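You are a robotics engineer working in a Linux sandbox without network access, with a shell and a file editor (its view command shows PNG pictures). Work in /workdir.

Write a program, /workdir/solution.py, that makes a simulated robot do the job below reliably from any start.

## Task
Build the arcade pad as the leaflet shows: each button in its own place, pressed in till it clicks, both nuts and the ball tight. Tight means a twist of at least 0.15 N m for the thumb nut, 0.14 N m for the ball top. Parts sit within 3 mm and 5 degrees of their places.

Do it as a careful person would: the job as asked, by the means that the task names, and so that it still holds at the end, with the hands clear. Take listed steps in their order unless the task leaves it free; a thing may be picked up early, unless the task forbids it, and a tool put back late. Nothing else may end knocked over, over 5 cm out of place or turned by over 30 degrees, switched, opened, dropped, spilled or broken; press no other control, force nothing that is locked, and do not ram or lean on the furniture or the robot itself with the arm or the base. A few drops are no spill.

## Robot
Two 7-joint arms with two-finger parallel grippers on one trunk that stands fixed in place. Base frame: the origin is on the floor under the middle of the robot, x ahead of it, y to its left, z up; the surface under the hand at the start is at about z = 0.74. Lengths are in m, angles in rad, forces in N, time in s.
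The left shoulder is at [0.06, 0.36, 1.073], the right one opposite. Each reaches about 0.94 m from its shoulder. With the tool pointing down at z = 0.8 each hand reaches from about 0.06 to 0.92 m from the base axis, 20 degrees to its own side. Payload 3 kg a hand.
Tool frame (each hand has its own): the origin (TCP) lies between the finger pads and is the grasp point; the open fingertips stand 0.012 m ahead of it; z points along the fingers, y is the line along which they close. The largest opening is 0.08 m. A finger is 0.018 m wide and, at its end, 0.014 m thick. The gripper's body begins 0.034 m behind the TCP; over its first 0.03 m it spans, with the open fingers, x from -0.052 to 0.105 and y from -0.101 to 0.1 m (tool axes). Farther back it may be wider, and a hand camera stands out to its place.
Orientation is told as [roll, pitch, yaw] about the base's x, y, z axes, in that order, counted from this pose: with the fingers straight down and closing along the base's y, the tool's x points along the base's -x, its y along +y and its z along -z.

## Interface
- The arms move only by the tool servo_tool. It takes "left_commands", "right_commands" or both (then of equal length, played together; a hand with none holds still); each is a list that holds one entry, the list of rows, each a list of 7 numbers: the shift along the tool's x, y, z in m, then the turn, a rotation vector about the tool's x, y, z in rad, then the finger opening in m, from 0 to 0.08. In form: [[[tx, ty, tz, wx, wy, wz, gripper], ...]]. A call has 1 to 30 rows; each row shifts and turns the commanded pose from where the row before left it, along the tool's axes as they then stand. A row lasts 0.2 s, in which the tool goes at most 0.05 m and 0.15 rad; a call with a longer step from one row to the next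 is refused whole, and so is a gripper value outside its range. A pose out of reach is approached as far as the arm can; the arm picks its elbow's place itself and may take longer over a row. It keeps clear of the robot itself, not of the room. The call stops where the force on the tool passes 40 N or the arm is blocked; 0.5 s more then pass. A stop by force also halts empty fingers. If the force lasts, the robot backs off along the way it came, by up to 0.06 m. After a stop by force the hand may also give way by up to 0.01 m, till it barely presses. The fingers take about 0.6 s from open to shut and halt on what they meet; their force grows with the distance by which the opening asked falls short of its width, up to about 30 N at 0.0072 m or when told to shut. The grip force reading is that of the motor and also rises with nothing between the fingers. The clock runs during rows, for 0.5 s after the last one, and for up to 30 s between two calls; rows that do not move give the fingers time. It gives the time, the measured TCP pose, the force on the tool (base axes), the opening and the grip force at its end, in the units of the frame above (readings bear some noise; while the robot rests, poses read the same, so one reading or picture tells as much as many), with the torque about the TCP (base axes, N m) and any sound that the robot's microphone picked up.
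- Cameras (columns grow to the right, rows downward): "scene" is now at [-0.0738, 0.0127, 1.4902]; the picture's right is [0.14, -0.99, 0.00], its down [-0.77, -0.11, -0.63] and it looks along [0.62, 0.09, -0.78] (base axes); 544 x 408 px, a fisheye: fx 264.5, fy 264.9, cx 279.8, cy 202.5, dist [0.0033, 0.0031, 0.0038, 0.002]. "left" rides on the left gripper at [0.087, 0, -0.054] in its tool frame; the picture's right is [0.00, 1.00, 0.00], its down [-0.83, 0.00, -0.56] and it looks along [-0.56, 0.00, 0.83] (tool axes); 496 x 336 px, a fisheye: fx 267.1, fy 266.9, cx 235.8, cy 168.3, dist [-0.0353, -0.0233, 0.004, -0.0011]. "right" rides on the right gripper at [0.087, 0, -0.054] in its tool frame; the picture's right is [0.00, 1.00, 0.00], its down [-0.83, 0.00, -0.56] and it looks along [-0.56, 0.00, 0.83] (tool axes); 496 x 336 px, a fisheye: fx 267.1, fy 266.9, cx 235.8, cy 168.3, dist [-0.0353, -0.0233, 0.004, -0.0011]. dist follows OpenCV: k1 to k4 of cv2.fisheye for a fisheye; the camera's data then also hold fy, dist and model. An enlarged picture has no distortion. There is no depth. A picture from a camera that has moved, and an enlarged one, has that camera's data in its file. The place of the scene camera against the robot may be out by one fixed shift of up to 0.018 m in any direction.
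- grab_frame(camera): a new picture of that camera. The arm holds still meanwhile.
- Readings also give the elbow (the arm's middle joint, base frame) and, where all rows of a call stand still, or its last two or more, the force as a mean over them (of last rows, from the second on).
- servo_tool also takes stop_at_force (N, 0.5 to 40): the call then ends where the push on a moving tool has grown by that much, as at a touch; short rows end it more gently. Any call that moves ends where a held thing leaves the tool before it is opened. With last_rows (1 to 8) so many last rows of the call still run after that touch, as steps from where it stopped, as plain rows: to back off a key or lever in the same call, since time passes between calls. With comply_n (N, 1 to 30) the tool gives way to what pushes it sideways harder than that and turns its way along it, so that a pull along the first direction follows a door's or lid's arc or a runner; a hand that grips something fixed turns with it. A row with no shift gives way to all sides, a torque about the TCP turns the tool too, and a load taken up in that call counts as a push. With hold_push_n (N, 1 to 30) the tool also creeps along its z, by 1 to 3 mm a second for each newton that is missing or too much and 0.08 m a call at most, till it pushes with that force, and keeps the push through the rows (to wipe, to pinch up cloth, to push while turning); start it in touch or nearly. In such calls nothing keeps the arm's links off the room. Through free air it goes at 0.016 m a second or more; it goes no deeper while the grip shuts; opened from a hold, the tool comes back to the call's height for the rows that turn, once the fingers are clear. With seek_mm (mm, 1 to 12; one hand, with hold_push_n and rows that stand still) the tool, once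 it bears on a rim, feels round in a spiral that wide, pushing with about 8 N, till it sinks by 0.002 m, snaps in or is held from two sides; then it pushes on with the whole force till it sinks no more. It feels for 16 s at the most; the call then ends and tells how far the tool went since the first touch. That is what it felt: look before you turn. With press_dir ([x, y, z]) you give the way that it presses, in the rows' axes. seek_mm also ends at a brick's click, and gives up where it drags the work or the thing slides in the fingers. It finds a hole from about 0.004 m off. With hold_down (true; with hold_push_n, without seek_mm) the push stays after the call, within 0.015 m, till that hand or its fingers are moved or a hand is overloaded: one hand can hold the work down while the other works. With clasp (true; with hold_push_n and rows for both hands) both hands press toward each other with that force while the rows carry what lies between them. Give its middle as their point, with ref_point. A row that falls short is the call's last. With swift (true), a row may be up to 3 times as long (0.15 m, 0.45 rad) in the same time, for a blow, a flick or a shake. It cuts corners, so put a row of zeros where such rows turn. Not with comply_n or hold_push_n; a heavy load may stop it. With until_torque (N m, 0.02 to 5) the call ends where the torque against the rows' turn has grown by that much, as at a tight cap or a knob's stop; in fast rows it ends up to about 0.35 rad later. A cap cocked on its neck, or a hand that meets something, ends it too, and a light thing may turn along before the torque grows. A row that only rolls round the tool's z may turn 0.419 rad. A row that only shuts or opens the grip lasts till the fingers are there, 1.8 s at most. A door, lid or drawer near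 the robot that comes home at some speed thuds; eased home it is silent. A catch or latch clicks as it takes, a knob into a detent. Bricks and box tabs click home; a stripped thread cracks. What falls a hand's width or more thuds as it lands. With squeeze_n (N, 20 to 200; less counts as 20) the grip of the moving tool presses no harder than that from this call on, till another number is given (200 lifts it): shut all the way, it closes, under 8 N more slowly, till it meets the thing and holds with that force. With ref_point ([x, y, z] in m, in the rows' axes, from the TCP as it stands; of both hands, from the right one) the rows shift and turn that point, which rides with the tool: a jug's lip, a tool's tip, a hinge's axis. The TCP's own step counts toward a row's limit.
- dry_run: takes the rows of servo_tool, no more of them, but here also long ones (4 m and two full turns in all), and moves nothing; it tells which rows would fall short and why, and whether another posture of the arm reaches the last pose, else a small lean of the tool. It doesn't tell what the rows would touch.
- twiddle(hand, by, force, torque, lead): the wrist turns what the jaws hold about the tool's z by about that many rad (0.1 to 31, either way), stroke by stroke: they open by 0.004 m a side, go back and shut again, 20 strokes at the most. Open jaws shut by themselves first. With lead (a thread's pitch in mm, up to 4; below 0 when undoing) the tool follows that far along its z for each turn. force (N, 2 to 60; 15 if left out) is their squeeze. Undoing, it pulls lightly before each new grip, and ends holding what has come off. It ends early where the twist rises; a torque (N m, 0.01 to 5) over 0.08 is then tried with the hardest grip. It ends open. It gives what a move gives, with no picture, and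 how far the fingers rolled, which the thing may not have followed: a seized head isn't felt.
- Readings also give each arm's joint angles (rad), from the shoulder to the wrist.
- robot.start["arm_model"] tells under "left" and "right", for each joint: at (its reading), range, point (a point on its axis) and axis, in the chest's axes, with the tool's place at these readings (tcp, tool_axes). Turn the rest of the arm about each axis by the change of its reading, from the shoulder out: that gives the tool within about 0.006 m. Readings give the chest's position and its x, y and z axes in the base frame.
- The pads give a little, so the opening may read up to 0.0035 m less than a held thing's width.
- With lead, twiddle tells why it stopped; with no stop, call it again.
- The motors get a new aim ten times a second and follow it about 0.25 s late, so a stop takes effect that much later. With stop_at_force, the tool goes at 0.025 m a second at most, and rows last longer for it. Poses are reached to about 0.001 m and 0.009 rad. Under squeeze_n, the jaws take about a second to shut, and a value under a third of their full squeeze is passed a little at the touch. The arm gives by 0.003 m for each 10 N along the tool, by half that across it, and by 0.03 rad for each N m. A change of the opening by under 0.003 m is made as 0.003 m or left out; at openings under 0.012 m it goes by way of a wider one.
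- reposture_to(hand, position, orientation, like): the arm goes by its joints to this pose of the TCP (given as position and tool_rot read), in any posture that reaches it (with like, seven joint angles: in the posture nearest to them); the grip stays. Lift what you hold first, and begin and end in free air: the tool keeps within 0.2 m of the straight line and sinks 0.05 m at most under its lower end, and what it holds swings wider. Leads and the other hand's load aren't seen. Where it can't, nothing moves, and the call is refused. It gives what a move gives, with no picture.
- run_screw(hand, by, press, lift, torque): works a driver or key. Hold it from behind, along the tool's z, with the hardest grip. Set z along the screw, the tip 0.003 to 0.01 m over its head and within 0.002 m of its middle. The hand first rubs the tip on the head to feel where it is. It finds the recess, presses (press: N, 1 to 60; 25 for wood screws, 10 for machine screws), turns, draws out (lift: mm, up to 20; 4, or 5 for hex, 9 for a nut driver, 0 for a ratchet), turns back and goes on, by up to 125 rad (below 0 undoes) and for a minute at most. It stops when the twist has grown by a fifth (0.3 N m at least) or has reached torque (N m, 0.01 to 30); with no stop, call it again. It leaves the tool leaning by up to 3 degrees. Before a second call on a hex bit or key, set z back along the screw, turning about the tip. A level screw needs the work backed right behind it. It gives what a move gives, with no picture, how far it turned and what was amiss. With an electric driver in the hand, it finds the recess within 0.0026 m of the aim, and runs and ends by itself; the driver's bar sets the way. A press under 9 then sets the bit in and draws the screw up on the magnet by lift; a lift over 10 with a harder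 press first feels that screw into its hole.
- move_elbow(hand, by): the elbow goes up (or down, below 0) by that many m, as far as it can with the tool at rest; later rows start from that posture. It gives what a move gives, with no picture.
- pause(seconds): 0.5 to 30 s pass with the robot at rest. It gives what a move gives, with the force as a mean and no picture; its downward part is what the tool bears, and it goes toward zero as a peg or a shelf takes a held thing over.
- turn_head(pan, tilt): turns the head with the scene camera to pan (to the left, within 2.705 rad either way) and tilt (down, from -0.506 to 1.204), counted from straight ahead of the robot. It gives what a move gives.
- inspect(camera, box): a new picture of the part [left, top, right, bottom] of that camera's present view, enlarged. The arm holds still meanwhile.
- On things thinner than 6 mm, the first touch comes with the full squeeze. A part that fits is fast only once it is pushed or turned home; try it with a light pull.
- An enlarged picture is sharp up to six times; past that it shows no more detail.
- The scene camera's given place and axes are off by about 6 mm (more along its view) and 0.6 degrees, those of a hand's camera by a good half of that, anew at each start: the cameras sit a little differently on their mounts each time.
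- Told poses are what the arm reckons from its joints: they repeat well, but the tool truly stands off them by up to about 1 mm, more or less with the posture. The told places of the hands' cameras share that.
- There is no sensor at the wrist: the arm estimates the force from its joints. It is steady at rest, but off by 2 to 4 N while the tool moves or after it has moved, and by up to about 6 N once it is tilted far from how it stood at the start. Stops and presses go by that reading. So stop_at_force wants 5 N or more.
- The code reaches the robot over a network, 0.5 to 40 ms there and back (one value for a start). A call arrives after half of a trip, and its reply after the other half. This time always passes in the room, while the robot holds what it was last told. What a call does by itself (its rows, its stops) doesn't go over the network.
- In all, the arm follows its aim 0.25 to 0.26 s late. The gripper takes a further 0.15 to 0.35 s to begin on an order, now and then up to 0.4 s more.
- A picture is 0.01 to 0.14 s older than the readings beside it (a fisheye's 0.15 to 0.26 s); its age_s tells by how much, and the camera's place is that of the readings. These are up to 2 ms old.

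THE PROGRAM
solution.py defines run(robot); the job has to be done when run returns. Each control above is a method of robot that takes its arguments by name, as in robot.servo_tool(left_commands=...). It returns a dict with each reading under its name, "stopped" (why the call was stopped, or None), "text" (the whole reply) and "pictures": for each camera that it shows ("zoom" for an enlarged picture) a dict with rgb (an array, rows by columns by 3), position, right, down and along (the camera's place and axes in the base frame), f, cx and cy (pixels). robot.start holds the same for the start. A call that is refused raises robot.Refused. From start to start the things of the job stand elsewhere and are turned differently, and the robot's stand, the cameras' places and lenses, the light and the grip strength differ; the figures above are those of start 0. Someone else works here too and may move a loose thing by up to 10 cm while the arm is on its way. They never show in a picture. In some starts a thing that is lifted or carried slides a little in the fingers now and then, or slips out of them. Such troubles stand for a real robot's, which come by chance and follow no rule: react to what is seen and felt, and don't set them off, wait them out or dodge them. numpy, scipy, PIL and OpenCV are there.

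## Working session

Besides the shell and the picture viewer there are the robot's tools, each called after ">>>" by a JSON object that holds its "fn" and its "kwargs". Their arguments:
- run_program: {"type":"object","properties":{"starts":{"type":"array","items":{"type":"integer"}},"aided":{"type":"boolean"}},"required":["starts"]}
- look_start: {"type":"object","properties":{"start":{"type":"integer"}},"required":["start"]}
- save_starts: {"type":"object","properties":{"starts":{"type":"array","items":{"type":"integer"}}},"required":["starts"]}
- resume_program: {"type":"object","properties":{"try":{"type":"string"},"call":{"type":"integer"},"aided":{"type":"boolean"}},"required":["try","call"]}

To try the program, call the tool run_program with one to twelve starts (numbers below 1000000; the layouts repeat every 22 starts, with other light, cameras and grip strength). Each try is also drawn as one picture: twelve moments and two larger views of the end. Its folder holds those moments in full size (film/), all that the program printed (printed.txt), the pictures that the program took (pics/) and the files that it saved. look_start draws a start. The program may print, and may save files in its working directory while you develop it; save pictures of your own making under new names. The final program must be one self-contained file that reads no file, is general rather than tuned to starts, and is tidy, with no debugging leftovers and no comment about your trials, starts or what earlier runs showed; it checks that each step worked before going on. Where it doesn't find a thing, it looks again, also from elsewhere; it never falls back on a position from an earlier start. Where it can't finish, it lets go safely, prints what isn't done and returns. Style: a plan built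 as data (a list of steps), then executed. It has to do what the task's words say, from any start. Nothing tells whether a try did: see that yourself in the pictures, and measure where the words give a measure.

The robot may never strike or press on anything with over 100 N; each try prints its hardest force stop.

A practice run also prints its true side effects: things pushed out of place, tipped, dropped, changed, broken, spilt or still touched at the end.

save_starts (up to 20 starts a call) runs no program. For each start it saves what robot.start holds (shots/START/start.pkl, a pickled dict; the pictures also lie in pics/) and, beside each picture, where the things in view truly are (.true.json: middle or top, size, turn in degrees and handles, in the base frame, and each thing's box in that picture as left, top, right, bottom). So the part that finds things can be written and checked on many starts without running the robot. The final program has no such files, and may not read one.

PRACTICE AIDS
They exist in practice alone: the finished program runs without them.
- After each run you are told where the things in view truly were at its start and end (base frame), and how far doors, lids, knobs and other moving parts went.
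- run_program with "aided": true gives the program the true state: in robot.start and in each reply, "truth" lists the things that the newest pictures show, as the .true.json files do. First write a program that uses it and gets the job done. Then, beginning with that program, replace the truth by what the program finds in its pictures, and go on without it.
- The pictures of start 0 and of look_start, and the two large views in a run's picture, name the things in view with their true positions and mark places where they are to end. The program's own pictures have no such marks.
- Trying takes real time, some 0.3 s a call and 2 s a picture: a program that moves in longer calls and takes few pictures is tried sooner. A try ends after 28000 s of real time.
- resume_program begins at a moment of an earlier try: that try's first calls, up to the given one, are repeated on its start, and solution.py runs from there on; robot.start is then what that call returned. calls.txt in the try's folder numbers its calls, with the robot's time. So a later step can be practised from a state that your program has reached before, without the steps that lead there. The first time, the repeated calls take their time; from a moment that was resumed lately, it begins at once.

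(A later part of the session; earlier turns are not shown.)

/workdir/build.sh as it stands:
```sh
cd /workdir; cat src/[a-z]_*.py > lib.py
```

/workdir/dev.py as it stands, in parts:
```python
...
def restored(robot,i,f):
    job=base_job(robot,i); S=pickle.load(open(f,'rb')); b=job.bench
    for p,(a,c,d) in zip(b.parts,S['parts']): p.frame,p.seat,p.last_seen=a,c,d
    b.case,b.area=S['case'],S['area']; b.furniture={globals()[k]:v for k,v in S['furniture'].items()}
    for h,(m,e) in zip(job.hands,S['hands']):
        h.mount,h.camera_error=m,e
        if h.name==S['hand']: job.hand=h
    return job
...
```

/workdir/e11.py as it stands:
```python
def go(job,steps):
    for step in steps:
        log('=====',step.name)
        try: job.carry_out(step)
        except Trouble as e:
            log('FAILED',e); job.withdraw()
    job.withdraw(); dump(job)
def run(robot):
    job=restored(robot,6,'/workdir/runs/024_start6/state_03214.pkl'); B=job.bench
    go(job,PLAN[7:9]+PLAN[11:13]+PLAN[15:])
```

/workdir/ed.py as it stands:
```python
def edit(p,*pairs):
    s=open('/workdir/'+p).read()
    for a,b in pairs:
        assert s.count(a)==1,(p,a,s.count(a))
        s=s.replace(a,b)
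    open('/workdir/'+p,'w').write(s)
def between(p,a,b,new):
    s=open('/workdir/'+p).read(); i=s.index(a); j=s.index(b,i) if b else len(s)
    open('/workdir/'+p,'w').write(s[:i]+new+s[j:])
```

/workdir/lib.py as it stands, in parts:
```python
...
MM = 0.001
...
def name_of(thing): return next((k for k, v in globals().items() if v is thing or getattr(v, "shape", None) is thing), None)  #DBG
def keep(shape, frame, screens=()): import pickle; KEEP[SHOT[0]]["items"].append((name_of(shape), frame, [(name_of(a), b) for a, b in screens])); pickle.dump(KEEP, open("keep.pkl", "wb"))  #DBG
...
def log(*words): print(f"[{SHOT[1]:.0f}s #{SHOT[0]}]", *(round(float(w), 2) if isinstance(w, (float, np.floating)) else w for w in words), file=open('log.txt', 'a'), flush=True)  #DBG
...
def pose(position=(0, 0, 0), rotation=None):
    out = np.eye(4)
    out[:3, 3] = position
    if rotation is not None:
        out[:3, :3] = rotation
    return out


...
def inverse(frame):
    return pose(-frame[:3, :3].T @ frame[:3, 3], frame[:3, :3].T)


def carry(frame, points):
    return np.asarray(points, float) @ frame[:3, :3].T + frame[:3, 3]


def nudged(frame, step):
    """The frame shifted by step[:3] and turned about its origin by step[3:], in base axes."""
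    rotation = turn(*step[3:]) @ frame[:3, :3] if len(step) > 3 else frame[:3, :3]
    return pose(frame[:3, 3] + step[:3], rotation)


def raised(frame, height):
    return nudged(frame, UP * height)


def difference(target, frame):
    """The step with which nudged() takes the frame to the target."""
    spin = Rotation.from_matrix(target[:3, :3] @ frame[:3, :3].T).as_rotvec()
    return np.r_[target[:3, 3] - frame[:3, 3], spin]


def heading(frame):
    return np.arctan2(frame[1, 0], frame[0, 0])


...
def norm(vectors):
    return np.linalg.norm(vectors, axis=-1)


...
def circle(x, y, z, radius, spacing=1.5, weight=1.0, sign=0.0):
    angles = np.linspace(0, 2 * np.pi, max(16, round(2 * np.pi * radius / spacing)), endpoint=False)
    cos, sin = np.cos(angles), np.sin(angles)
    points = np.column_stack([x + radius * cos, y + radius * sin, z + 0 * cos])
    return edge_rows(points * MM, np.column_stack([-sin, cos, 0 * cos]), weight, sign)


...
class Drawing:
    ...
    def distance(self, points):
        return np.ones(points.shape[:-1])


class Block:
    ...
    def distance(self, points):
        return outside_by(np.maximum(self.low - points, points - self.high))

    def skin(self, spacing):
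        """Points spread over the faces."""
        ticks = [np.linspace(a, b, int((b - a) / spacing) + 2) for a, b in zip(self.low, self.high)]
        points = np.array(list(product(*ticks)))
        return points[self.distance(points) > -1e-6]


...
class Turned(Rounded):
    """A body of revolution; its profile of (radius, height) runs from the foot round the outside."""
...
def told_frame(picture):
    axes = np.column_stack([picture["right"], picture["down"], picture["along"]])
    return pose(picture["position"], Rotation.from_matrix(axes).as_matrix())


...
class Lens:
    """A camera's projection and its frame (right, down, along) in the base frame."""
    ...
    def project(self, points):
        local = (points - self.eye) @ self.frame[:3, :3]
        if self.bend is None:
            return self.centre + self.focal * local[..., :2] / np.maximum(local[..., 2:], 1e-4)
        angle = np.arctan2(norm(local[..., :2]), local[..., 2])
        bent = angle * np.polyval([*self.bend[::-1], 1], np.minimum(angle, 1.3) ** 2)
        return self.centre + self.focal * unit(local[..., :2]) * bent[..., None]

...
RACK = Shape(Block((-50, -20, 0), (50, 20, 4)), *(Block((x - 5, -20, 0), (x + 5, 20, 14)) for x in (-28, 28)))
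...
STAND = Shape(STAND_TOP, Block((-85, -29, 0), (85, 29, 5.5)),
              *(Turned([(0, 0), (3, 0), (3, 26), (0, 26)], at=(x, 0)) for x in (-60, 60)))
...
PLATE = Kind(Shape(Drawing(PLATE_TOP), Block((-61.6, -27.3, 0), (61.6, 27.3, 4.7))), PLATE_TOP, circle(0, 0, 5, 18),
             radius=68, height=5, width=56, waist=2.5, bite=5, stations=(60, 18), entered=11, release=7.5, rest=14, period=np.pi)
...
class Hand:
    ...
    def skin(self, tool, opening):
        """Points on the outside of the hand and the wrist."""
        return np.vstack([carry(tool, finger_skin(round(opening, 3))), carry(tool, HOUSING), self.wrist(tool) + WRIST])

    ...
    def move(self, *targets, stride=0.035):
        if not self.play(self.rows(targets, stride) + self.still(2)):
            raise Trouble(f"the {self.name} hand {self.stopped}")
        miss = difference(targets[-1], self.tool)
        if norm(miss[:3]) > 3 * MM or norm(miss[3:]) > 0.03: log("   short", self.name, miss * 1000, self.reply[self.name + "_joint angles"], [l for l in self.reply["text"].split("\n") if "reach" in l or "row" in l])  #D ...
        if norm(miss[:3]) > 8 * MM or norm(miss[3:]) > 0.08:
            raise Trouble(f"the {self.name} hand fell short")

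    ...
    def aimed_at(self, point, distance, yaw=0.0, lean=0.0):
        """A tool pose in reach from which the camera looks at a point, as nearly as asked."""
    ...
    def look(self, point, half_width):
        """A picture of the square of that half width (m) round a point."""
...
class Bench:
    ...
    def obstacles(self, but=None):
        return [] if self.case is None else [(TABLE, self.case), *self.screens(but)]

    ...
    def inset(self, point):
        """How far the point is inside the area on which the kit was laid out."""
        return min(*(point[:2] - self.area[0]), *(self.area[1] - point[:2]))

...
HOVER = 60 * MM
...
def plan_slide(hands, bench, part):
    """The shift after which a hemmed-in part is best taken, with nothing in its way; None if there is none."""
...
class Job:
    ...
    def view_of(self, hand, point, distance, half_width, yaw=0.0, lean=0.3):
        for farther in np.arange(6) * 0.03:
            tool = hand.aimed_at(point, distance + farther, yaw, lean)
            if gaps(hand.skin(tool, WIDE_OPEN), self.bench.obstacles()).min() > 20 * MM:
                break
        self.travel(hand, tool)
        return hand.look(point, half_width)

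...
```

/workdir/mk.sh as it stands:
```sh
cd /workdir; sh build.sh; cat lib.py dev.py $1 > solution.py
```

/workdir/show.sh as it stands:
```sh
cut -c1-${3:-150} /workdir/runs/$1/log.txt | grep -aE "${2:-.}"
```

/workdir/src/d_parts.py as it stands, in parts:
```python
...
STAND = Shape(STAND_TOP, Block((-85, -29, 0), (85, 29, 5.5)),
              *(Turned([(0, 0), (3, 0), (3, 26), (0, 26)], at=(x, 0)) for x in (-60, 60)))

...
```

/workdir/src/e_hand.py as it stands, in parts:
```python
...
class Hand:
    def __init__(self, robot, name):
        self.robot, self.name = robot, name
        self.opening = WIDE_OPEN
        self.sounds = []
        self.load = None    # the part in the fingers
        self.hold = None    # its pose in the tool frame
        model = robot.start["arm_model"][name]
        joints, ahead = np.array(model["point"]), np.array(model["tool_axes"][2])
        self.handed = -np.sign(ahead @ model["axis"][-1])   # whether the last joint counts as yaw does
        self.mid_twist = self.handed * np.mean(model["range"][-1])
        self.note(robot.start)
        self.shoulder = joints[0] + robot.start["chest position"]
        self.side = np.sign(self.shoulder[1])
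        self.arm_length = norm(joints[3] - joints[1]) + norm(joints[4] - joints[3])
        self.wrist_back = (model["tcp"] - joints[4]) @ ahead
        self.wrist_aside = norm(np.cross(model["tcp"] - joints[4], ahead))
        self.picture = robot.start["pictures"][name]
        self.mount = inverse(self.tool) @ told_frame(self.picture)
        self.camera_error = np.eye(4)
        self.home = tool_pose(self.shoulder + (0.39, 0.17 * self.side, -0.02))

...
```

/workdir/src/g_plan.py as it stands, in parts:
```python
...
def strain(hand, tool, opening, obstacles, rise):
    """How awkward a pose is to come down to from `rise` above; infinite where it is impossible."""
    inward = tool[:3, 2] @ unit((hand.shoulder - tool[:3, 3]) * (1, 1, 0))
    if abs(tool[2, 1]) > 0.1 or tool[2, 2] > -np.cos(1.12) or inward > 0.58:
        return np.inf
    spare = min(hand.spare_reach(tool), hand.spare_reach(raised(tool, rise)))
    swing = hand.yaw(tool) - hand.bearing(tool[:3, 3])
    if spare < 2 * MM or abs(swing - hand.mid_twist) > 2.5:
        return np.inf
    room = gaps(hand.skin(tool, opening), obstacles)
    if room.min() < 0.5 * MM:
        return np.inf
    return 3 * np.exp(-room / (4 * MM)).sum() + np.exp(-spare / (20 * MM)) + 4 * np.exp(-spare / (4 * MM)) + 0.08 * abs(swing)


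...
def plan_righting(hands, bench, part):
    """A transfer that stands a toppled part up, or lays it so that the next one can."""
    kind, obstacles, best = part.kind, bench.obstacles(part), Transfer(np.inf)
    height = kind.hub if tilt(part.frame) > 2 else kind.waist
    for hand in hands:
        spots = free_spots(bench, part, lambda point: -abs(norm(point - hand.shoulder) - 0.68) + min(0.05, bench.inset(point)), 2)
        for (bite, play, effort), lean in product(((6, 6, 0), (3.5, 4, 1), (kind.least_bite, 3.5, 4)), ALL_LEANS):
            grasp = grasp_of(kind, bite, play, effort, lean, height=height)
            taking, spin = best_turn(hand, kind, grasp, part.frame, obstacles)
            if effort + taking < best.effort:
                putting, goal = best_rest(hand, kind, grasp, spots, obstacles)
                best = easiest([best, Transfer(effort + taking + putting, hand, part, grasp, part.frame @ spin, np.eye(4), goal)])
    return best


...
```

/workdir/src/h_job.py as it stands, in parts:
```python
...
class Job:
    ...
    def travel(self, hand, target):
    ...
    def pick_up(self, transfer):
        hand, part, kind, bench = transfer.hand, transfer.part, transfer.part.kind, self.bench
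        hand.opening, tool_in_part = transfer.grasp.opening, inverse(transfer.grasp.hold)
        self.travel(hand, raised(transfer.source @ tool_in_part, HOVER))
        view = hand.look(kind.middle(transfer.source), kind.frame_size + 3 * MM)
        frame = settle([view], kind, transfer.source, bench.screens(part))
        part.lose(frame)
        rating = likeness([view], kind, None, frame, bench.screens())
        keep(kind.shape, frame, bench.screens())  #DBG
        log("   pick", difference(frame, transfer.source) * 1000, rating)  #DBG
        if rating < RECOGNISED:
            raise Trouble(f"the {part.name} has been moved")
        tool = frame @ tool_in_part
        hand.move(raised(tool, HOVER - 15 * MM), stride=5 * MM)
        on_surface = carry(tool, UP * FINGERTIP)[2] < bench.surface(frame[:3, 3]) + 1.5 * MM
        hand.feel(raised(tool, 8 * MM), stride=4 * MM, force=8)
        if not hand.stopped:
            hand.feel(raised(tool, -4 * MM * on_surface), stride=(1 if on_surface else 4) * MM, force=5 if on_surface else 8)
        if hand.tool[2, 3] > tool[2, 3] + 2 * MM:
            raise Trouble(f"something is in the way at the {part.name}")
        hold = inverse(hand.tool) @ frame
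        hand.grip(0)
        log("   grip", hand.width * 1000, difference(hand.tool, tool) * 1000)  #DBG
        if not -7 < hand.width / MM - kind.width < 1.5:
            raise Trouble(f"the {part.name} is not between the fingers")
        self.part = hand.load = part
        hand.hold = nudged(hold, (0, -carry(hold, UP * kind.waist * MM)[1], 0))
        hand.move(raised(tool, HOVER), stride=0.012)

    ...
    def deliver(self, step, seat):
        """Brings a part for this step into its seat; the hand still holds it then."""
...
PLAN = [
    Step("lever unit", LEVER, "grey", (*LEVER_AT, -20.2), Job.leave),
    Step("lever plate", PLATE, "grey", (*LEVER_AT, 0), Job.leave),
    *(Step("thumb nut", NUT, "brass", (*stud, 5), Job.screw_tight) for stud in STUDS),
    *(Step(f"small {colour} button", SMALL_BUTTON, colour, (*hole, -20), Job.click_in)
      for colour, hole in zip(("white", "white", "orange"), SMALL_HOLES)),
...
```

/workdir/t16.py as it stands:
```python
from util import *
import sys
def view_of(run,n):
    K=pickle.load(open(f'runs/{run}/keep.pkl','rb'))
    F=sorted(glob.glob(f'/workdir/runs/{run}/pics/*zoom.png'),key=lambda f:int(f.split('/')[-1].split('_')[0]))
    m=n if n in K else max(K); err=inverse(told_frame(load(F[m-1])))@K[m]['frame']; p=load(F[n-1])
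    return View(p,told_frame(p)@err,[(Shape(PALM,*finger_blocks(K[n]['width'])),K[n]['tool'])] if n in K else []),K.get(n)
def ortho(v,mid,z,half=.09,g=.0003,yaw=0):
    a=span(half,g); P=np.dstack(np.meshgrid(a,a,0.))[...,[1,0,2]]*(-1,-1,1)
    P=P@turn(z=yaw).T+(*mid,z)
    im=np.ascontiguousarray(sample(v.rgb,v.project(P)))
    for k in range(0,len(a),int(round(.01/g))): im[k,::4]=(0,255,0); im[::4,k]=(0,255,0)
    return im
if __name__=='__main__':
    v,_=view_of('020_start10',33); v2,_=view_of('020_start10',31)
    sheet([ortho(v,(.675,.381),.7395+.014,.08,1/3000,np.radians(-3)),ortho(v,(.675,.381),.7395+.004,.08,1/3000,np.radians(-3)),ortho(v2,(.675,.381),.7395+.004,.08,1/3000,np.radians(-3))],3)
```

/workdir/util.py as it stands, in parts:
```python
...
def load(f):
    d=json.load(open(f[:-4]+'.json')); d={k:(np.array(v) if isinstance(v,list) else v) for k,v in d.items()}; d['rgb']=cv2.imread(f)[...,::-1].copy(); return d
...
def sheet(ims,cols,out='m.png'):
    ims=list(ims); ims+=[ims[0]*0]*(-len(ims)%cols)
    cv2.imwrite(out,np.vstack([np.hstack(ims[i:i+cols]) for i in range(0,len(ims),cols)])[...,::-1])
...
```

```bash
cd /workdir && sed -i "s#024_start6/state_03214#025_start6/state_04496#; s#go(job,PLAN\[7:9\].*#go(job,PLAN[17:]+PLAN[8:9])#" e11.py && tail -3 e11.py && sh mk.sh e11.py
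```

```text
def run(robot):
    job=restored(robot,6,'/workdir/runs/025_start6/state_04496.pkl'); B=job.bench
    go(job,PLAN[17:]+PLAN[8:9])
```

>>> {"fn": "resume_program", "kwargs": {"try": "025_start6", "call": 1609}}

```text
start 6: the program ran to its end; ended at 5324 s after 318 calls; force stops 0; side effects: none; picture: runs/026_start6/film.png
truly, at the start (base frame, m): lever unit middle [0.804, 0.248, 0.774], turned 123.0 degrees; lever plate middle [0.682, 0.252, 0.756], turned -70.0 degrees; shaft sleeve middle [0.547, 0.31, 0.759], turned 87.0 degrees; dust washer middle [0.655, 0.382, 0.761], turned -93.0 degrees; thumb nut middle [0.544, 0.254, 0.748], turned 32.0 degrees; thumb nut middle [0.479, 0.321, 0.748], turned -177.0 degrees; ball top middle [0.828, 0.345, 0.756], turned 40.0 degrees; large red pushbutton middle [0.513, -0.119, 0.755], turned -13.0 degrees; large red pushbutton middle [0.534, -0.175, 0.755], turned -175.0 degrees; large yellow pushbutton middle [0.527, -0.011, 0.755], turned 56.0 degrees; large yellow pushbutton middle [0.511, -0.33, 0.755], turned -78.0 degrees; large green pushbutton middle [0.624, -0.277, 0.755], turned 154.0 degrees; large green pushbutton middle [0.679, -0.2, 0.755], turned 146.0 degrees; large blue pushbutton middle [0.874, -0.346, 0.755], turned 157.0 degrees; large blue pushbutton middle [0.78, -0.337, 0.755], turned 104.0 degrees; small white pushbutton middle [0.541, -0.449, 0.755], turned 136.0 degrees
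truly, at the end (base frame, m): lever unit middle [0.662, 0.115, 0.806], turned 90.0 degrees; lever plate middle [0.663, 0.115, 0.794], turned -90.0 degrees; shaft sleeve middle [0.663, 0.115, 0.811], turned -52.0 degrees; dust washer middle [0.663, 0.115, 0.798], turned -115.0 degrees; thumb nut middle [0.71, 0.115, 0.805], turned -24.0 degrees; thumb nut middle [0.616, 0.115, 0.805], turned -153.0 degrees; ball top middle [0.654, 0.313, 0.757], turned -96.0 degrees; large red pushbutton middle [0.629, 0.015, 0.787], turned 111.0 degrees; large red pushbutton middle [0.671, 0.015, 0.787], turned -13.0 degrees; large yellow pushbutton middle [0.523, 0.038, 0.755], turned -131.0 degrees; large yellow pushbutton middle [0.518, -0.259, 0.755], turned -83.0 degrees; large green pushbutton middle [0.641, -0.065, 0.787], turned 174.0 degrees; large green pushbutton middle [0.683, -0.065, 0.787], turned 58.0 degrees; large blue pushbutton middle [0.834, -0.456, 0.756], turned -106.0 degrees; large blue pushbutton middle [0.643, -0.222, 0.755], turned 147.0 degrees; small white pushbutton middle [0.808, -0.071, 0.755], turned -28.0 degrees
```

```bash
cd /workdir && sh show.sh 026_start6 '=====|TROUBLE|FAILED|effort|examined|down|slid |!!|gone|traces|hole' 120 | grep -v snap | head -42
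```

```text
[4496s #0] ===== ball top
[4496s #0] ball top left effort 11.51 lean -2.1 from [0.57 0.34] relay
[4536s #2]    down [ 0.74 -0.5  -0.78 -1.02  2.99 -1.6 ] 90.0
[4561s #5]    hole 0.75 [ 0.99 -0.02  0.17] 16.56
[4561s #5]    examined ball top [655.75 311.32 739.84] [670.31 313.06 759.03] 99.62 -1.22 0.92
[4561s #5] ball top left effort 7.09 lean -0.8 from [0.67 0.31] relay
[4592s #6] TROUBLE something is in the way at the ball top
[4620s #8]    traces large red button [[593.0, -175.0, 740.0], [632.0, -32.0, 791.0], [728.0, -121.0, 791.0], [627.0, -1
[4639s #11]    examined large red button [ 592.6  -174.55  739.84] [ 594.51 -174.95  769.55] 178.65 -170.48 0.8
[4672s #13]    traces ball top [[656.0, 313.0, 740.0]] [0.67 0.31 0.76]
[4692s #16]    hole 0.75 [ 0.99 -0.05  0.12] 16.6
[4692s #16]    examined ball top [655.6  312.95 739.84] [670.36 312.48 758.26] 96.67 -3.03 0.89
[4692s #16] ball top left effort 6.16 lean -0.7 from [0.67 0.31] relay
[4724s #17] TROUBLE something is in the way at the ball top
[4750s #19]    traces ball top [[656.0, 313.0, 740.0], [675.0, 311.0, 740.0]] [0.67 0.31 0.76]
[4768s #22]    hole 0.75 [ 0.99 -0.02  0.17] 16.66
[4768s #22]    examined ball top [655.6  312.95 739.84] [670.27 312.99 759.12] 99.62 -1.22 0.89
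[4768s #22] ball top left effort 7.05 lean -0.8 from [0.67 0.31] relay
[4798s #23] TROUBLE something is in the way at the ball top
[4823s #25]    traces ball top [[654.0, 313.0, 740.0], [674.0, 305.0, 740.0]] [0.67 0.31 0.76]
[4842s #28]    hole 0.75 [ 0.99 -0.02  0.17] 16.67
[4842s #28]    examined ball top [654.1  312.95 739.84] [670.24 313.14 759.14] 99.62 -1.22 0.89
[4842s #28] ball top left effort 7.08 lean -0.8 from [0.67 0.31] relay
[4872s #29] TROUBLE something is in the way at the ball top
[4897s #31]    traces ball top [[654.0, 313.0, 740.0]] [0.67 0.31 0.76]
[4915s #34]    hole 0.76 [ 0.99 -0.02  0.17] 16.79
[4915s #34]    examined ball top [654.1  312.95 739.84] [670.34 313.   759.26] 99.62 -1.22 0.89
[4915s #34] ball top left effort 7.02 lean -0.8 from [0.67 0.31] relay
[4944s #35] TROUBLE something is in the way at the ball top
[4968s #37]    traces ball top [[654.0, 313.0, 740.0], [672.0, 308.0, 740.0]] [0.67 0.31 0.76]
[4987s #40]    hole 0.76 [ 0.99 -0.05  0.12] 16.99
[4987s #40]    examined ball top [654.1  312.95 739.84] [670.34 312.5  758.66] 96.67 -3.03 0.88
[4987s #40] ball top left effort 6.0 lean -0.7 from [0.67 0.31] relay
[5020s #41] TROUBLE something is in the way at the ball top
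[5020s #41] FAILED something is in the way at the ball top
[5032s #41] ===== large red button
[5032s #41] large red button right effort 11.05 lean 2.6 from [ 0.59 -0.17] relay
[5099s #43]    down [ 0.73 -1.87  0.34 -8.03 -6.57 -2.25] 101.05
[5129s #46]    examined large red button [ 655.36 -310.53  739.84] [ 629.67 -308.99  754.05] 83.28 4.25 0.78
[5129s #46] large red button right effort 1.23 lean 0.9 from [ 0.63 -0.31] relay
[5168s #47]    !! right None stopped in row 16 (right hand): the held thing left the tool; the commanded pose is now the
[5168s #47] TROUBLE the right hand stopped in row 16 (right hand): the held thing left the tool; the commanded pose is n
```

```bash
cd /workdir && sh show.sh 026_start6 '#6\]|#17\]' 200; sh show.sh 026_start6 . 150 | tail -32 | grep -vE 'case|load|off'; cat > t23.py <<'EOF'
from t16 import *
import lib
exec(open('dev.py').read())
class R: start=pickle.load(open('shots/6/start.pkl','rb'))
J=restored(R,6,'runs/025_start6/state_04496.pkl'); B=J.bench
K=pickle.load(open('runs/026_start6/keep.pkl','rb'))
T=raised(K[6]['tool'],-HOVER); h=J.hands[1]; print(T.round(3),K[6]['width'])
S=h.skin(T,K[6]['width'])
for s,f in B.obstacles(B.parts[17]):
    d=s.distance(carry(inverse(f),S))
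    if d.min()<.02: print(name_of(s),f[:3,3].round(3),round(np.degrees(heading(f))),(d.min()*1000).round(1),(carry(inverse(T),S[d.argmin()])*1000).round())
v,_=view_of('026_start6',7); v2,_=view_of('026_start6',13)
def dr(v):
    im=np.ascontiguousarray(v.rgb.copy())
    for s in (RACK,STAND):
        for b in s.pieces:
            if isinstance(b,Block):
                for p in v.project(carry(B.furniture[s],np.array(list(product(*zip(b.low,b.high)))))): cv2.circle(im,(int(p[0]),int(p[1])),2,(0,255,0),-1)
    return im
sheet([dr(v2),view_of('026_start6',6)[0].rgb],2)
EOF
python3 t23.py
```

```text
[4586s #6]    pick [-0.88 -0.12 -0.69 -0.   -0.    0.  ] 0.88
[4592s #6] TROUBLE something is in the way at the ball top
[4599s #6]    elbow [0.24 0.6  1.19] [0.28 0.45 1.3 ] 0.1
[4718s #17]    pick [-0.73 -0.06 -0.37 -0.   -0.    0.  ] 0.88
[4724s #17] TROUBLE something is in the way at the ball top
[4731s #17]    elbow [0.22 0.63 1.16] [0.27 0.47 1.3 ] 0.13
[4740s #17]    elbow [0.27 0.42 1.32] [0.27 0.41 1.32] 0.06
[5154s #47]    pick [ 0.64 -0.44  0.34 -0.    0.   -0.11] 0.9
[5162s #47]    grip 31.9 [ 0.26  0.68 -0.37  1.96 -3.33 -0.59]
[5168s #47]    !! right None stopped in row 16 (right hand): the held thing left the tool; the commanded pose is now the measured one
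[5168s #47] TROUBLE the right hand stopped in row 16 (right hand): the held thing left the tool; the commanded pose is now the measured one
[5187s #49]    traces large red button [[641.0, -308.0, 740.0], [740.0, -143.0, 740.0]] [ 0.66 -0.33  0.81]
[5206s #52]    examined large red button [ 640.6  -308.05  739.84] [ 638.6  -307.25  739.53] 0.32 -30.79 0.97
[5228s #52]    elbow [-0.    0.44  1.38] [-0.    0.43  1.39] 0.09
[5233s #52]    elbow [0.26 0.26 1.31] [0.26 0.31 1.33] -0.04
[5241s #54]    traces ball top [[656.0, 313.0, 740.0]] [0.67 0.31 0.76]
[5248s #54]    elbow [0.24 0.2  1.29] [0.25 0.29 1.33] -0.05
[5255s #55]    elbow [0.28 0.2  1.26] [0.28 0.24 1.28] -0.07
[5262s #56]    elbow [0.27 0.24 1.29] [0.28 0.28 1.31] -0.07
[5263s #57]    hole 0.75 [ 0.99 -0.02  0.17] 17.54
[5263s #57]    examined ball top [655.6  312.95 739.84] [670.64 312.9  760.01] 99.62 -1.22 0.9
[5263s #57] large red button right effort 0.68 lean 0.0 from [ 0.64 -0.31] 
[5267s #57]    elbow [0.27 0.28 1.31] [0.28 0.3  1.31] -0.05
[5273s #57]    elbow [-0.02  0.49  1.36] [-0.    0.43  1.39] 0.09
[5280s #58]    pick [ 0.24  0.24 -0.19  0.   -0.   -0.  ] 0.92
[5288s #58]    grip 31.6 [-0.74  0.01  0.04 -0.18  1.99  2.07]
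[5302s #62]    in (0, 0) 13.59 [ 1.6 -0.1  1.8] 
[5306s #64]    seated large red button [-0.25  0.01  1.89  0.85  0.44 -0.  ] 1.0 163
[5313s #64]    !! right snap stopped in row 13 (right hand): the force on the tool changed by as much as was asked; the commanded pose now lies on the
[5314s #64]    press [0.08 0.4  0.26] [0.6 0.  4.6]
[5317s #66]    seated large red button [-0.33 -0.    0.65  0.9  -0.07  0.  ] 1.0 161
[[ 0.593 -0.02   0.805  0.647]
 [-0.016 -1.    -0.013  0.314]
 [ 0.805 -0.005 -0.593  0.761]
 [ 0.     0.     0.     1.   ]] 0.0446
TABLE [0.663 0.02  0.791] 0 6.3 [-52.  35. -45.]
STAND [0.655 0.382 0.74 ] 177 3.0 [ -9. -37.  12.]
RACK [0.682 0.253 0.74 ] 20 14.3 [-6. 42. -5.]
```

View /workdir/m.png

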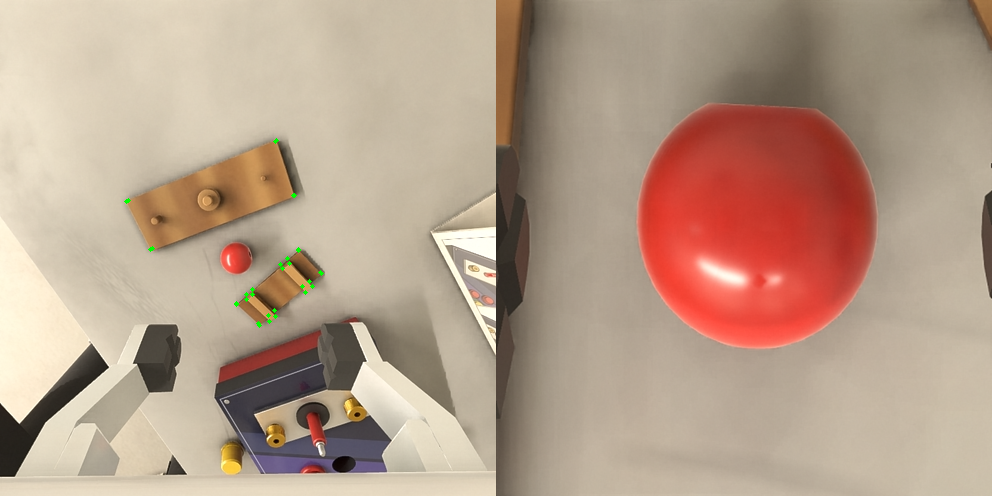

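```bash
cd /workdir && python3 - <<'EOF'
from ed import *
edit('src/h_job.py',
 ("""        if hand.tool[2, 3] > tool[2, 3] + 2 * MM:
""","""        if hand.tool[2, 3] > tool[2, 3] + 2 * MM:
            log("   blocked", difference(hand.tool, tool) * 1000, hand.force, hand.reply[hand.name + "_moment"], hand.elbow, hand.reply[hand.name + "_joint angles"])  #DBG
"""))
EOF
cat > e12.py <<'EOF'
def run(robot):
    job=restored(robot,6,'/workdir/runs/025_start6/state_04496.pkl'); B=job.bench
    old=Hand.note
    def note(self,r):
        old(self,r)
        if r.get('stopped'): log('STOP',r['text'][:600].replace('\n',' | '))
    Hand.note=note
    try: job.deliver(PLAN[17],pose(np.array(PLAN[17].place)*MM))
    except Trouble as e: log(e)
    p=robot.start['pictures'].get('scene') or robot.grab_frame(camera='scene')['pictures']['scene']
    c=Lens(p,told_frame(p)).project(np.array([.62,.33,.77]))
    robot.inspect(camera='scene',box=[int(c[0]-45),int(c[1]-45),int(c[0]+45),int(c[1]+45)])
    job.hand=job.hands[0]
    h=job.hands[0]; pt=np.array([.62,.3,.78]); h.move(raised(h.aimed_at(pt,.42,1.2,-.2),0)); h.look(pt,.13)
EOF
sh mk.sh e12.py
```

```text
(no output)
```

>>> {"fn": "resume_program", "kwargs": {"try": "025_start6", "call": 1609}}

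```text
start 6: the program crashed; ended at 4858 s after 157 calls; force stops 0; side effects: ap ball is still touched; picture: runs/027_start6/film.png
truly, at the start (base frame, m): lever unit middle [0.804, 0.248, 0.774], turned 123.0 degrees; lever plate middle [0.682, 0.252, 0.756], turned -70.0 degrees; shaft sleeve middle [0.547, 0.31, 0.759], turned 87.0 degrees; dust washer middle [0.655, 0.382, 0.761], turned -93.0 degrees; thumb nut middle [0.544, 0.254, 0.748], turned 32.0 degrees; thumb nut middle [0.479, 0.321, 0.748], turned -177.0 degrees; ball top middle [0.828, 0.345, 0.756], turned 40.0 degrees; large red pushbutton middle [0.513, -0.119, 0.755], turned -13.0 degrees; large red pushbutton middle [0.534, -0.175, 0.755], turned -175.0 degrees; large yellow pushbutton middle [0.527, -0.011, 0.755], turned 56.0 degrees; large yellow pushbutton middle [0.511, -0.33, 0.755], turned -78.0 degrees; large green pushbutton middle [0.624, -0.277, 0.755], turned 154.0 degrees; large green pushbutton middle [0.679, -0.2, 0.755], turned 146.0 degrees; large blue pushbutton middle [0.874, -0.346, 0.755], turned 157.0 degrees; large blue pushbutton middle [0.78, -0.337, 0.755], turned 104.0 degrees; small white pushbutton middle [0.541, -0.449, 0.755], turned 136.0 degrees
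truly, at the end (base frame, m): 
Traceback (most recent call last):
  File "solution.py", line 1864, in run
    h=job.hands[0]; pt=np.array([.62,.3,.78]); h.move(raised(h.aimed_at(pt,.42,1.2,-.2),0)); h.look(pt,.13)
                                               ~~~~~~^^^^^^^^^^^^^^^^^^^^^^^^^^^^^^^^^^^^^^
  File "solution.py", line 782, in move
    raise Trouble(f"the {self.name} hand fell short")
<run_path>.Trouble: the right hand fell short
```

```bash
cd /workdir && sh show.sh 027_start6 'effort|examined|down|blocked|hole|in \(|pick' 220
```

```text
[4496s #0] ball top left effort 11.51 lean -2.1 from [0.57 0.34] relay
[4508s #1]    pick [ 0.12  0.17 -0.3  -0.    0.    0.  ] 0.97
[4535s #2]    down [ 0.25 -0.56 -0.59 -0.7  -2.8   4.01] 90.0
[4561s #5]    hole 0.56 [ 0.37 -0.04  0.93] 16.71
[4561s #5]    examined ball top [655.26 311.17 739.84] [642.7  312.   771.15] 158.36 -6.55 0.89
[4561s #5] ball top left effort 11.27 lean -2.0 from [0.64 0.31] relay
[4578s #6]    pick [-0.7   0.17 -0.98 -0.   -0.   -0.  ] 0.97
[4602s #7]    down [ 0.35 -1.66 -0.34 -1.31  1.89  0.  ] 90.0
[4627s #10]    hole 0.57 [ 0.04 -0.4   0.92] 16.99
[4627s #10]    examined ball top [655.36 310.14 739.84] [628.48 301.88 771.22] 156.39 -83.87 0.89
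[4627s #10] ball top left effort 10.88 lean 2.5 from [0.63 0.3 ] relay
[4636s #11]    pick [-0.11  0.83 -0.21 -0.   -0.    0.  ] 0.94
[4661s #12]    down [ 1.05 -0.71  1.02  6.3   5.3   6.53] 90.0
[4691s #15]    hole 0.52 [-0.5  -0.08  0.86] 16.58
[4691s #15]    examined ball top [656.06 311.19 739.84] [667.27 308.78 769.99] 149.79 -170.66 0.92
[4691s #15] ball top left effort 11.7 lean 2.1 from [0.67 0.31] relay
[4705s #16]    pick [-0.06  0.05  0.07  0.   -0.   -0.  ] 0.83
[4730s #17]    down [ 0.3  -0.81 -0.22 -2.12  1.31 -3.43] 90.0
[4751s #20]    hole 0.76 [ 0.98 -0.1   0.15] 17.04
[4751s #20]    examined ball top [655.31 311.04 739.84] [671.3  311.12 759.2 ] 98.49 -5.95 0.9
[4751s #20] ball top left effort 7.35 lean -0.8 from [0.67 0.31] relay
[4776s #21]    pick [-0.59 -0.09 -1.16 -0.   -0.    0.  ] 0.86
[4800s #22]    down [ 0.16 -1.75 -1.47 -5.   -8.53 -2.66] 11.46
[4826s #25]    hole 0.95 [ 0.46  0.86 -0.23] 15.0
[4826s #25]    examined ball top [655.03 310.14 739.84] [660.62 309.86 739.14] 0.0 0.0 0.89
[4826s #25] ball top left effort 0.75 lean 0.0 from [0.66 0.31] 
[4832s #26]    pick [-0.19  0.51 -0.22 -0.   -0.   -0.  ] 0.97
[4855s #30]    in (0, 0) 6.17 [1.9 0.7 0.2] 
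```

```bash
cd /workdir && for s in 1 3 5 6 7; do echo "== $s"; sh show.sh 020_start$s 'twiddle|torque asked|seated (ball|thumb)' 110 | tail -6; done
```

```text
== 1
[1490s #178]    twiddle [-0.18  0.28  2.46] 19.55 7 -3.42
[1498s #180]    seated ball top [ 0.09 -0.02  3.51  0.02  0.09 -0.  ] 0.98 108
[1575s #180]    !! left None the twist at the wrist rose to the torque asked for
[1575s #180]    twiddle [ 0.35 -0.8   1.56] 17.82 8 -1.26
[1579s #182]    seated ball top [-0.09  0.09  0.05 -0.09 -0.09 -0.  ] 0.99 108
[1582s #184]    seated ball top [-0.29  0.25  0.35 -0.25 -0.29  0.  ] 0.99 108
== 3
[1716s #194]    twiddle [ 0.21 -0.07  3.96] 19.55 7 -3.47
[1724s #196]    seated ball top [-0.29  0.21  2.6  -0.21 -0.29 -0.  ] 0.99 108
[1802s #196]    !! left None the twist at the wrist rose to the torque asked for
[1802s #196]    twiddle [ 0.2  -0.18  0.36] 17.82 8 -1.31
[1806s #198]    seated ball top [-0.26  0.2  -0.38 -0.2  -0.26 -0.  ] 1.0 108
[1810s #200]    seated ball top [-0.36  0.38  0.31 -0.38 -0.37  0.  ] 0.97 108
== 5
[1542s #187]    twiddle [ 0.27 -0.04  3.74] 19.55 7 -3.41
[1550s #189]    seated ball top [-0.09  0.09  3.21 -0.09 -0.09 -0.  ] 0.98 108
[1624s #189]    !! left None the twist at the wrist rose to the torque asked for
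[1624s #189]    twiddle [-0.08 -0.66  1.34] 17.82 8 -1.27
[1629s #191]    seated ball top [-0.13 -0.02  0.15  0.02 -0.13  0.  ] 1.0 108
[1633s #193]    seated ball top [-0.17  0.32  0.53 -0.32 -0.17  0.  ] 1.0 108
== 6
[1308s #174]    twiddle [-0.21 -0.19  3.31] 19.55 7 -3.42
[1316s #176]    seated ball top [-0.23 -0.06  2.84  0.06 -0.23  0.  ] 1.0 108
[1396s #176]    !! left None the twist at the wrist rose to the torque asked for
[1396s #176]    twiddle [0.05 0.37 0.81] 17.8 8 -1.3
[1400s #178]    seated ball top [-0.22  0.   -0.15 -0.   -0.22  0.  ] 0.99 108
[1404s #180]    seated ball top [-0.42  0.2   0.47 -0.2  -0.42 -0.  ] 1.0 108
== 7
[1599s #188]    twiddle [-0.04 -1.38  2.78] 19.55 7 -3.46
[1607s #190]    seated ball top [-0.04  0.07  3.03 -0.07 -0.04 -0.  ] 1.0 108
[1684s #190]    !! left None the twist at the wrist rose to the torque asked for
[1684s #190]    twiddle [-0.49 -1.15  0.88] 17.93 8 -1.41
[1689s #192]    seated ball top [-0.01 -0.01  0.25  0.01 -0.01 -0.  ] 0.99 108
[1692s #194]    seated ball top [-0.31  0.24  0.47 -0.24 -0.31 -0.  ] 1.0 108
```

```bash
cd /workdir && python3 - <<'EOF'
from ed import *
edit('src/d_parts.py',
 ("""              *(Turned([(0, 0), (3, 0), (3, 26), (0, 26)], at=(x, 0)) for x in (-60, 60)))""",
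  """              Turned([(0, 0), (12, 0), (12, 19), (6, 19), (6, 30), (0, 30)]),
              *(Turned([(0, 0), (3, 0), (3, 28), (0, 28)], at=(x, 0)) for x in (-60, 60)))"""))
edit('src/e_hand.py',
 ("""        self.hold = None    # its pose in the tool frame
""","""        self.hold = None    # its pose in the tool frame
        self.snags = []     # the poses at which it has failed to take a part
"""))
edit('src/g_plan.py',
 ("""    return 3 * np.exp(-room / (4 * MM)).sum() + np.exp(-spare / (20 * MM)) + 4 * np.exp(-spare / (4 * MM)) + 0.08 * abs(swing)
""","""    stretch = np.exp(-spare / (20 * MM)) + 4 * np.exp(-spare / (4 * MM))
    snags = sum(norm(difference(snag, tool) * (20, 20, 20, 1, 1, 1)) < 0.5 for snag in hand.snags)
    return 3 * np.exp(-room / (4 * MM)).sum() + stretch + 0.08 * abs(swing) + 3 * snags
"""),
 ("lambda point: -abs(norm(point - hand.shoulder) - 0.68) + min(0.05, bench.inset(point)), 2)",
  "lambda point: (min(0.05, bench.inset(point)) - abs(norm(point - hand.shoulder) - 0.68)) / 2, 3)"))
edit('src/h_job.py',
 ("""        self.travel(hand, raised(transfer.source @ tool_in_part, HOVER))
""","""        hand.snags.append(transfer.source @ tool_in_part)
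        self.travel(hand, raised(hand.snags[-1], HOVER))
"""),
 ("""        self.part = hand.load = part
""","""        hand.snags.pop()
        self.part = hand.load = part
"""))
EOF
sh build.sh; cat t11.py; cat t9.py | head -30
```

```text
from util import *
import time,sys
W=pickle.load(open('worlds.pkl','rb'))
def job_for(i):
    class R0: start=pickle.load(open(f'/workdir/shots/{i}/start.pkl','rb'))
    J=Job(R0,PLAN); B=J.bench; w=W[i]; B.case=upright(*w['case'][:3,3],heading(w['case'])); B.furniture={LEAFLET:w['leaflet'],STAND:w['stand']}
    for p,F in zip(B.parts,w['frames']): p.frame=upright(*F[:2,3],B.table+p.kind.rest*MM,heading(F))
    P=[p.frame[:2,3] for p in B.parts]; B.area=np.min(P,0),np.max(P,0)
    return J
if __name__=='__main__':
  for i in map(int,sys.argv[1:]):
    J=job_for(i); B=J.bench; t=time.time(); out=[]
    for st in PLAN:
        seat=pose(np.array(st.place)*MM); s=''
        for _ in range(5):
            tr=easiest(plan_delivery(J.hands,B,p,B.case@seat) for p in B.parts if p.name==st.name and p.seat is None)
            if tr.part is None and st.kind is not PLATE: s+='C'; tr=easiest(plan_clearing(J.hands,B,p,B.case@seat) for p in B.parts if p.name==st.name and p.seat is None)
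            if tr.part is None: s+='FAIL'; break
            z=(tr.source@inverse(tr.grasp.hold)); lean=np.arcsin(z[2,0])
            s+=f'{tr.hand.name[0]}{tr.effort:.1f}'+(f'/{lean:.2f}' if abs(lean)>.01 else '')
            if tr.spot is None: break
            tr.part.frame=tr.spot@tr.turn; s+='>'
        if not tr.part: tr.part=[p for p in B.parts if p.name==st.name and p.seat is None][0]
        if tr.part:
            if st.kind is PLATE: B.furniture[RACK]=tr.part.frame
            tr.part.frame=None; tr.part.seat=seat
        out.append(s)
    print(i,round(time.time()-t),' '.join(out),flush=True)
from util import *
import time,sys
def kit():
    return [Part('lever unit',LEVER,'grey'),Part('lever plate',PLATE,'grey'),Part('thumb nut',NUT,'brass'),Part('thumb nut',NUT,'brass'),
     *[Part(f'small {c} pushbutton',SMALL_BUTTON,c) for c in ('white','white','orange')],*[Part(f'large {c} pushbutton',LARGE_BUTTON,c) for c in ('red','yellow','green','blue') for _ in (0,1)],
     Part('shaft sleeve',SLEEVE,'red'),Part('dust washer',WASHER,'black'),Part('ball top',BALL,'red')]
if __name__=='__main__':
  W={}
  for i in range(11):
    V,c=survey(i); t=time.time(); B=Bench(kit(),c); B.note_leaflet(V[8]); B.identify(V[:8])
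    w=[p for p in B.parts if p.kind is WASHER][0]; B.note_stand(V[:8],w.frame)
    err=[min(norm(p.frame[:2,3]-t['centre'][:2])*1000 if p.frame is not None else 999 for p in B.parts if p.name==t['name']) for t in T[i]]
    S=B.scores; r,cc=linear_sum_assignment(S,maximize=True); 
    print(i,round(time.time()-t),'missing',[p.name for p in B.parts if p.frame is None],'err',np.max(err).round(1),'low',[(B.parts[a].name[:11],float(round(S[a,b],2))) for a,b in zip(r,cc) if S[a,b]<.62])
    W[i]=dict(case=c,leaflet=B.furniture[LEAFLET],stand=B.furniture[STAND],frames=[p.frame for p in B.parts])
```

```bash
cd /workdir && nproc && python3 - <<'EOF'
from ed import *
edit('t11.py',("    P=[p.frame[:2,3] for p in B.parts]","    B.furniture[RACK]=raised(B.parts[1].frame,-PLATE.rest*MM)\n    P=[p.frame[:2,3] for p in B.parts]"),
("            if st.kind is PLATE: B.furniture[RACK]=tr.part.frame\n",""),
("            if tr.part is None and st.kind is not PLATE:","""            if tr.part is None and st.kind.rest:
                p=[p for p in B.parts if p.name==st.name][0]; sh=plan_slide(J.hands,B,p)
                if sh is not None: s+=f'S{norm(sh)*1000:.0f}'; p.frame=nudged(p.frame,sh); continue
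            if tr.part is None:"""))
EOF
(python3 t11.py 0 1 2 3 & python3 t11.py 4 5 6 7 & python3 t11.py 8 9 10; wait)
```

```text
2
8 82 l3.1/0.60>l0.1 l3.0 l1.2 l1.3 l0.7 r1.2 r0.7 r0.5 r4.0/0.60>l0.6 r0.7 r1.3 r0.6 l2.0 r0.7 r2.4 l1.3 l2.9 l0.9
0 167 l0.1 l4.0 l1.2 l1.3 l0.6 r0.8 r0.8 r0.5 r2.3/-0.20 r0.7 l1.3 r0.6 r2.2 r0.6 l5.0/0.25 l2.4/-0.20 l2.9 l0.6
9 90 l0.1 l2.8 l1.2 l1.2 l0.5 r1.0 r0.8 r0.5 l0.6 r0.8 r2.7/-0.10 r0.6 l2.1 r0.6 r2.1 l1.2 l2.9 l0.9
4 247 l0.1 l2.8 l1.3 l5.2/-0.20>l1.2 l0.7 l0.9 r2.3>l1.1 l0.6 l0.8 l0.7 r2.2>l1.1 l0.8 r3.6/-0.20 r0.6 l9.3/0.30 l1.3 l2.9 l4.8/0.15>l0.6
10 86 l0.1 S11l5.1 l1.2 l1.2 r2.1/-0.20 r6.2/0.80>l0.6 l0.7 l0.5 l0.6 r0.8 l1.7 r0.7 r2.3 r0.6 r2.3 l1.4 l2.9 l0.6
5 138 l0.1 l2.8 l1.2 l1.2 r0.5 r0.6 r3.0/-0.30>r0.6 r0.5 r4.4/0.45>l0.6 r0.7 r1.3 l0.6 r2.8 r0.6 r2.1 l1.2 l2.9 l4.6/-0.30>l0.7
1 267 l0.1 l2.8 l1.2 l1.9 r0.5 r0.7 r0.6 r0.5 r0.8 r0.7 r3.3/0.30 r0.6 r6.6/0.70>l2.2 r0.6 r5.6/0.25 l1.3 l2.9 l0.6
6 65 l0.2 l2.9 l1.2 l1.3 r0.5 r0.6 r0.6 r0.6 r0.7 r0.7 l1.3 r0.6 r2.4 r0.6 r3.4/-0.20 l1.2 l2.9 l0.9
7 68 l0.1 l2.8 l1.2 l1.2 r0.5 r0.7 r0.8 r0.5 r0.8 r0.8 r4.1/-0.45>r1.2 r0.6 r2.2 r0.6 r2.3 l1.3 l2.9 l0.9
2 126 l0.1 l2.8 l1.2 l1.8 r1.2/-0.10 r0.9 r0.7 r0.5 r0.8 r0.7 r1.3 r0.6 r9.8/0.65>r2.3 r0.6 r4.2/-0.15 l1.2 l2.9 l0.7
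Still running in the background as job /tmp/bash_jobs.1000/a1efc52e405d (pid 6729).
```

```bash
tail -1 /tmp/bash_jobs.1000/a1efc52e405d/stdout; cd /workdir; sh build.sh; cp lib.py solution.py; cp -r src src_v28
```

```text
3 106 l0.1 S11l3.7 l1.2 l1.2 l0.7 r3.8/-0.45>l1.3 r2.2/-0.10 r0.8 r1.9/-0.20 r1.0 r5.5/0.60>l1.1 r0.7 r2.4 r0.6 r2.2 l1.8 l3.0 l0.6
```

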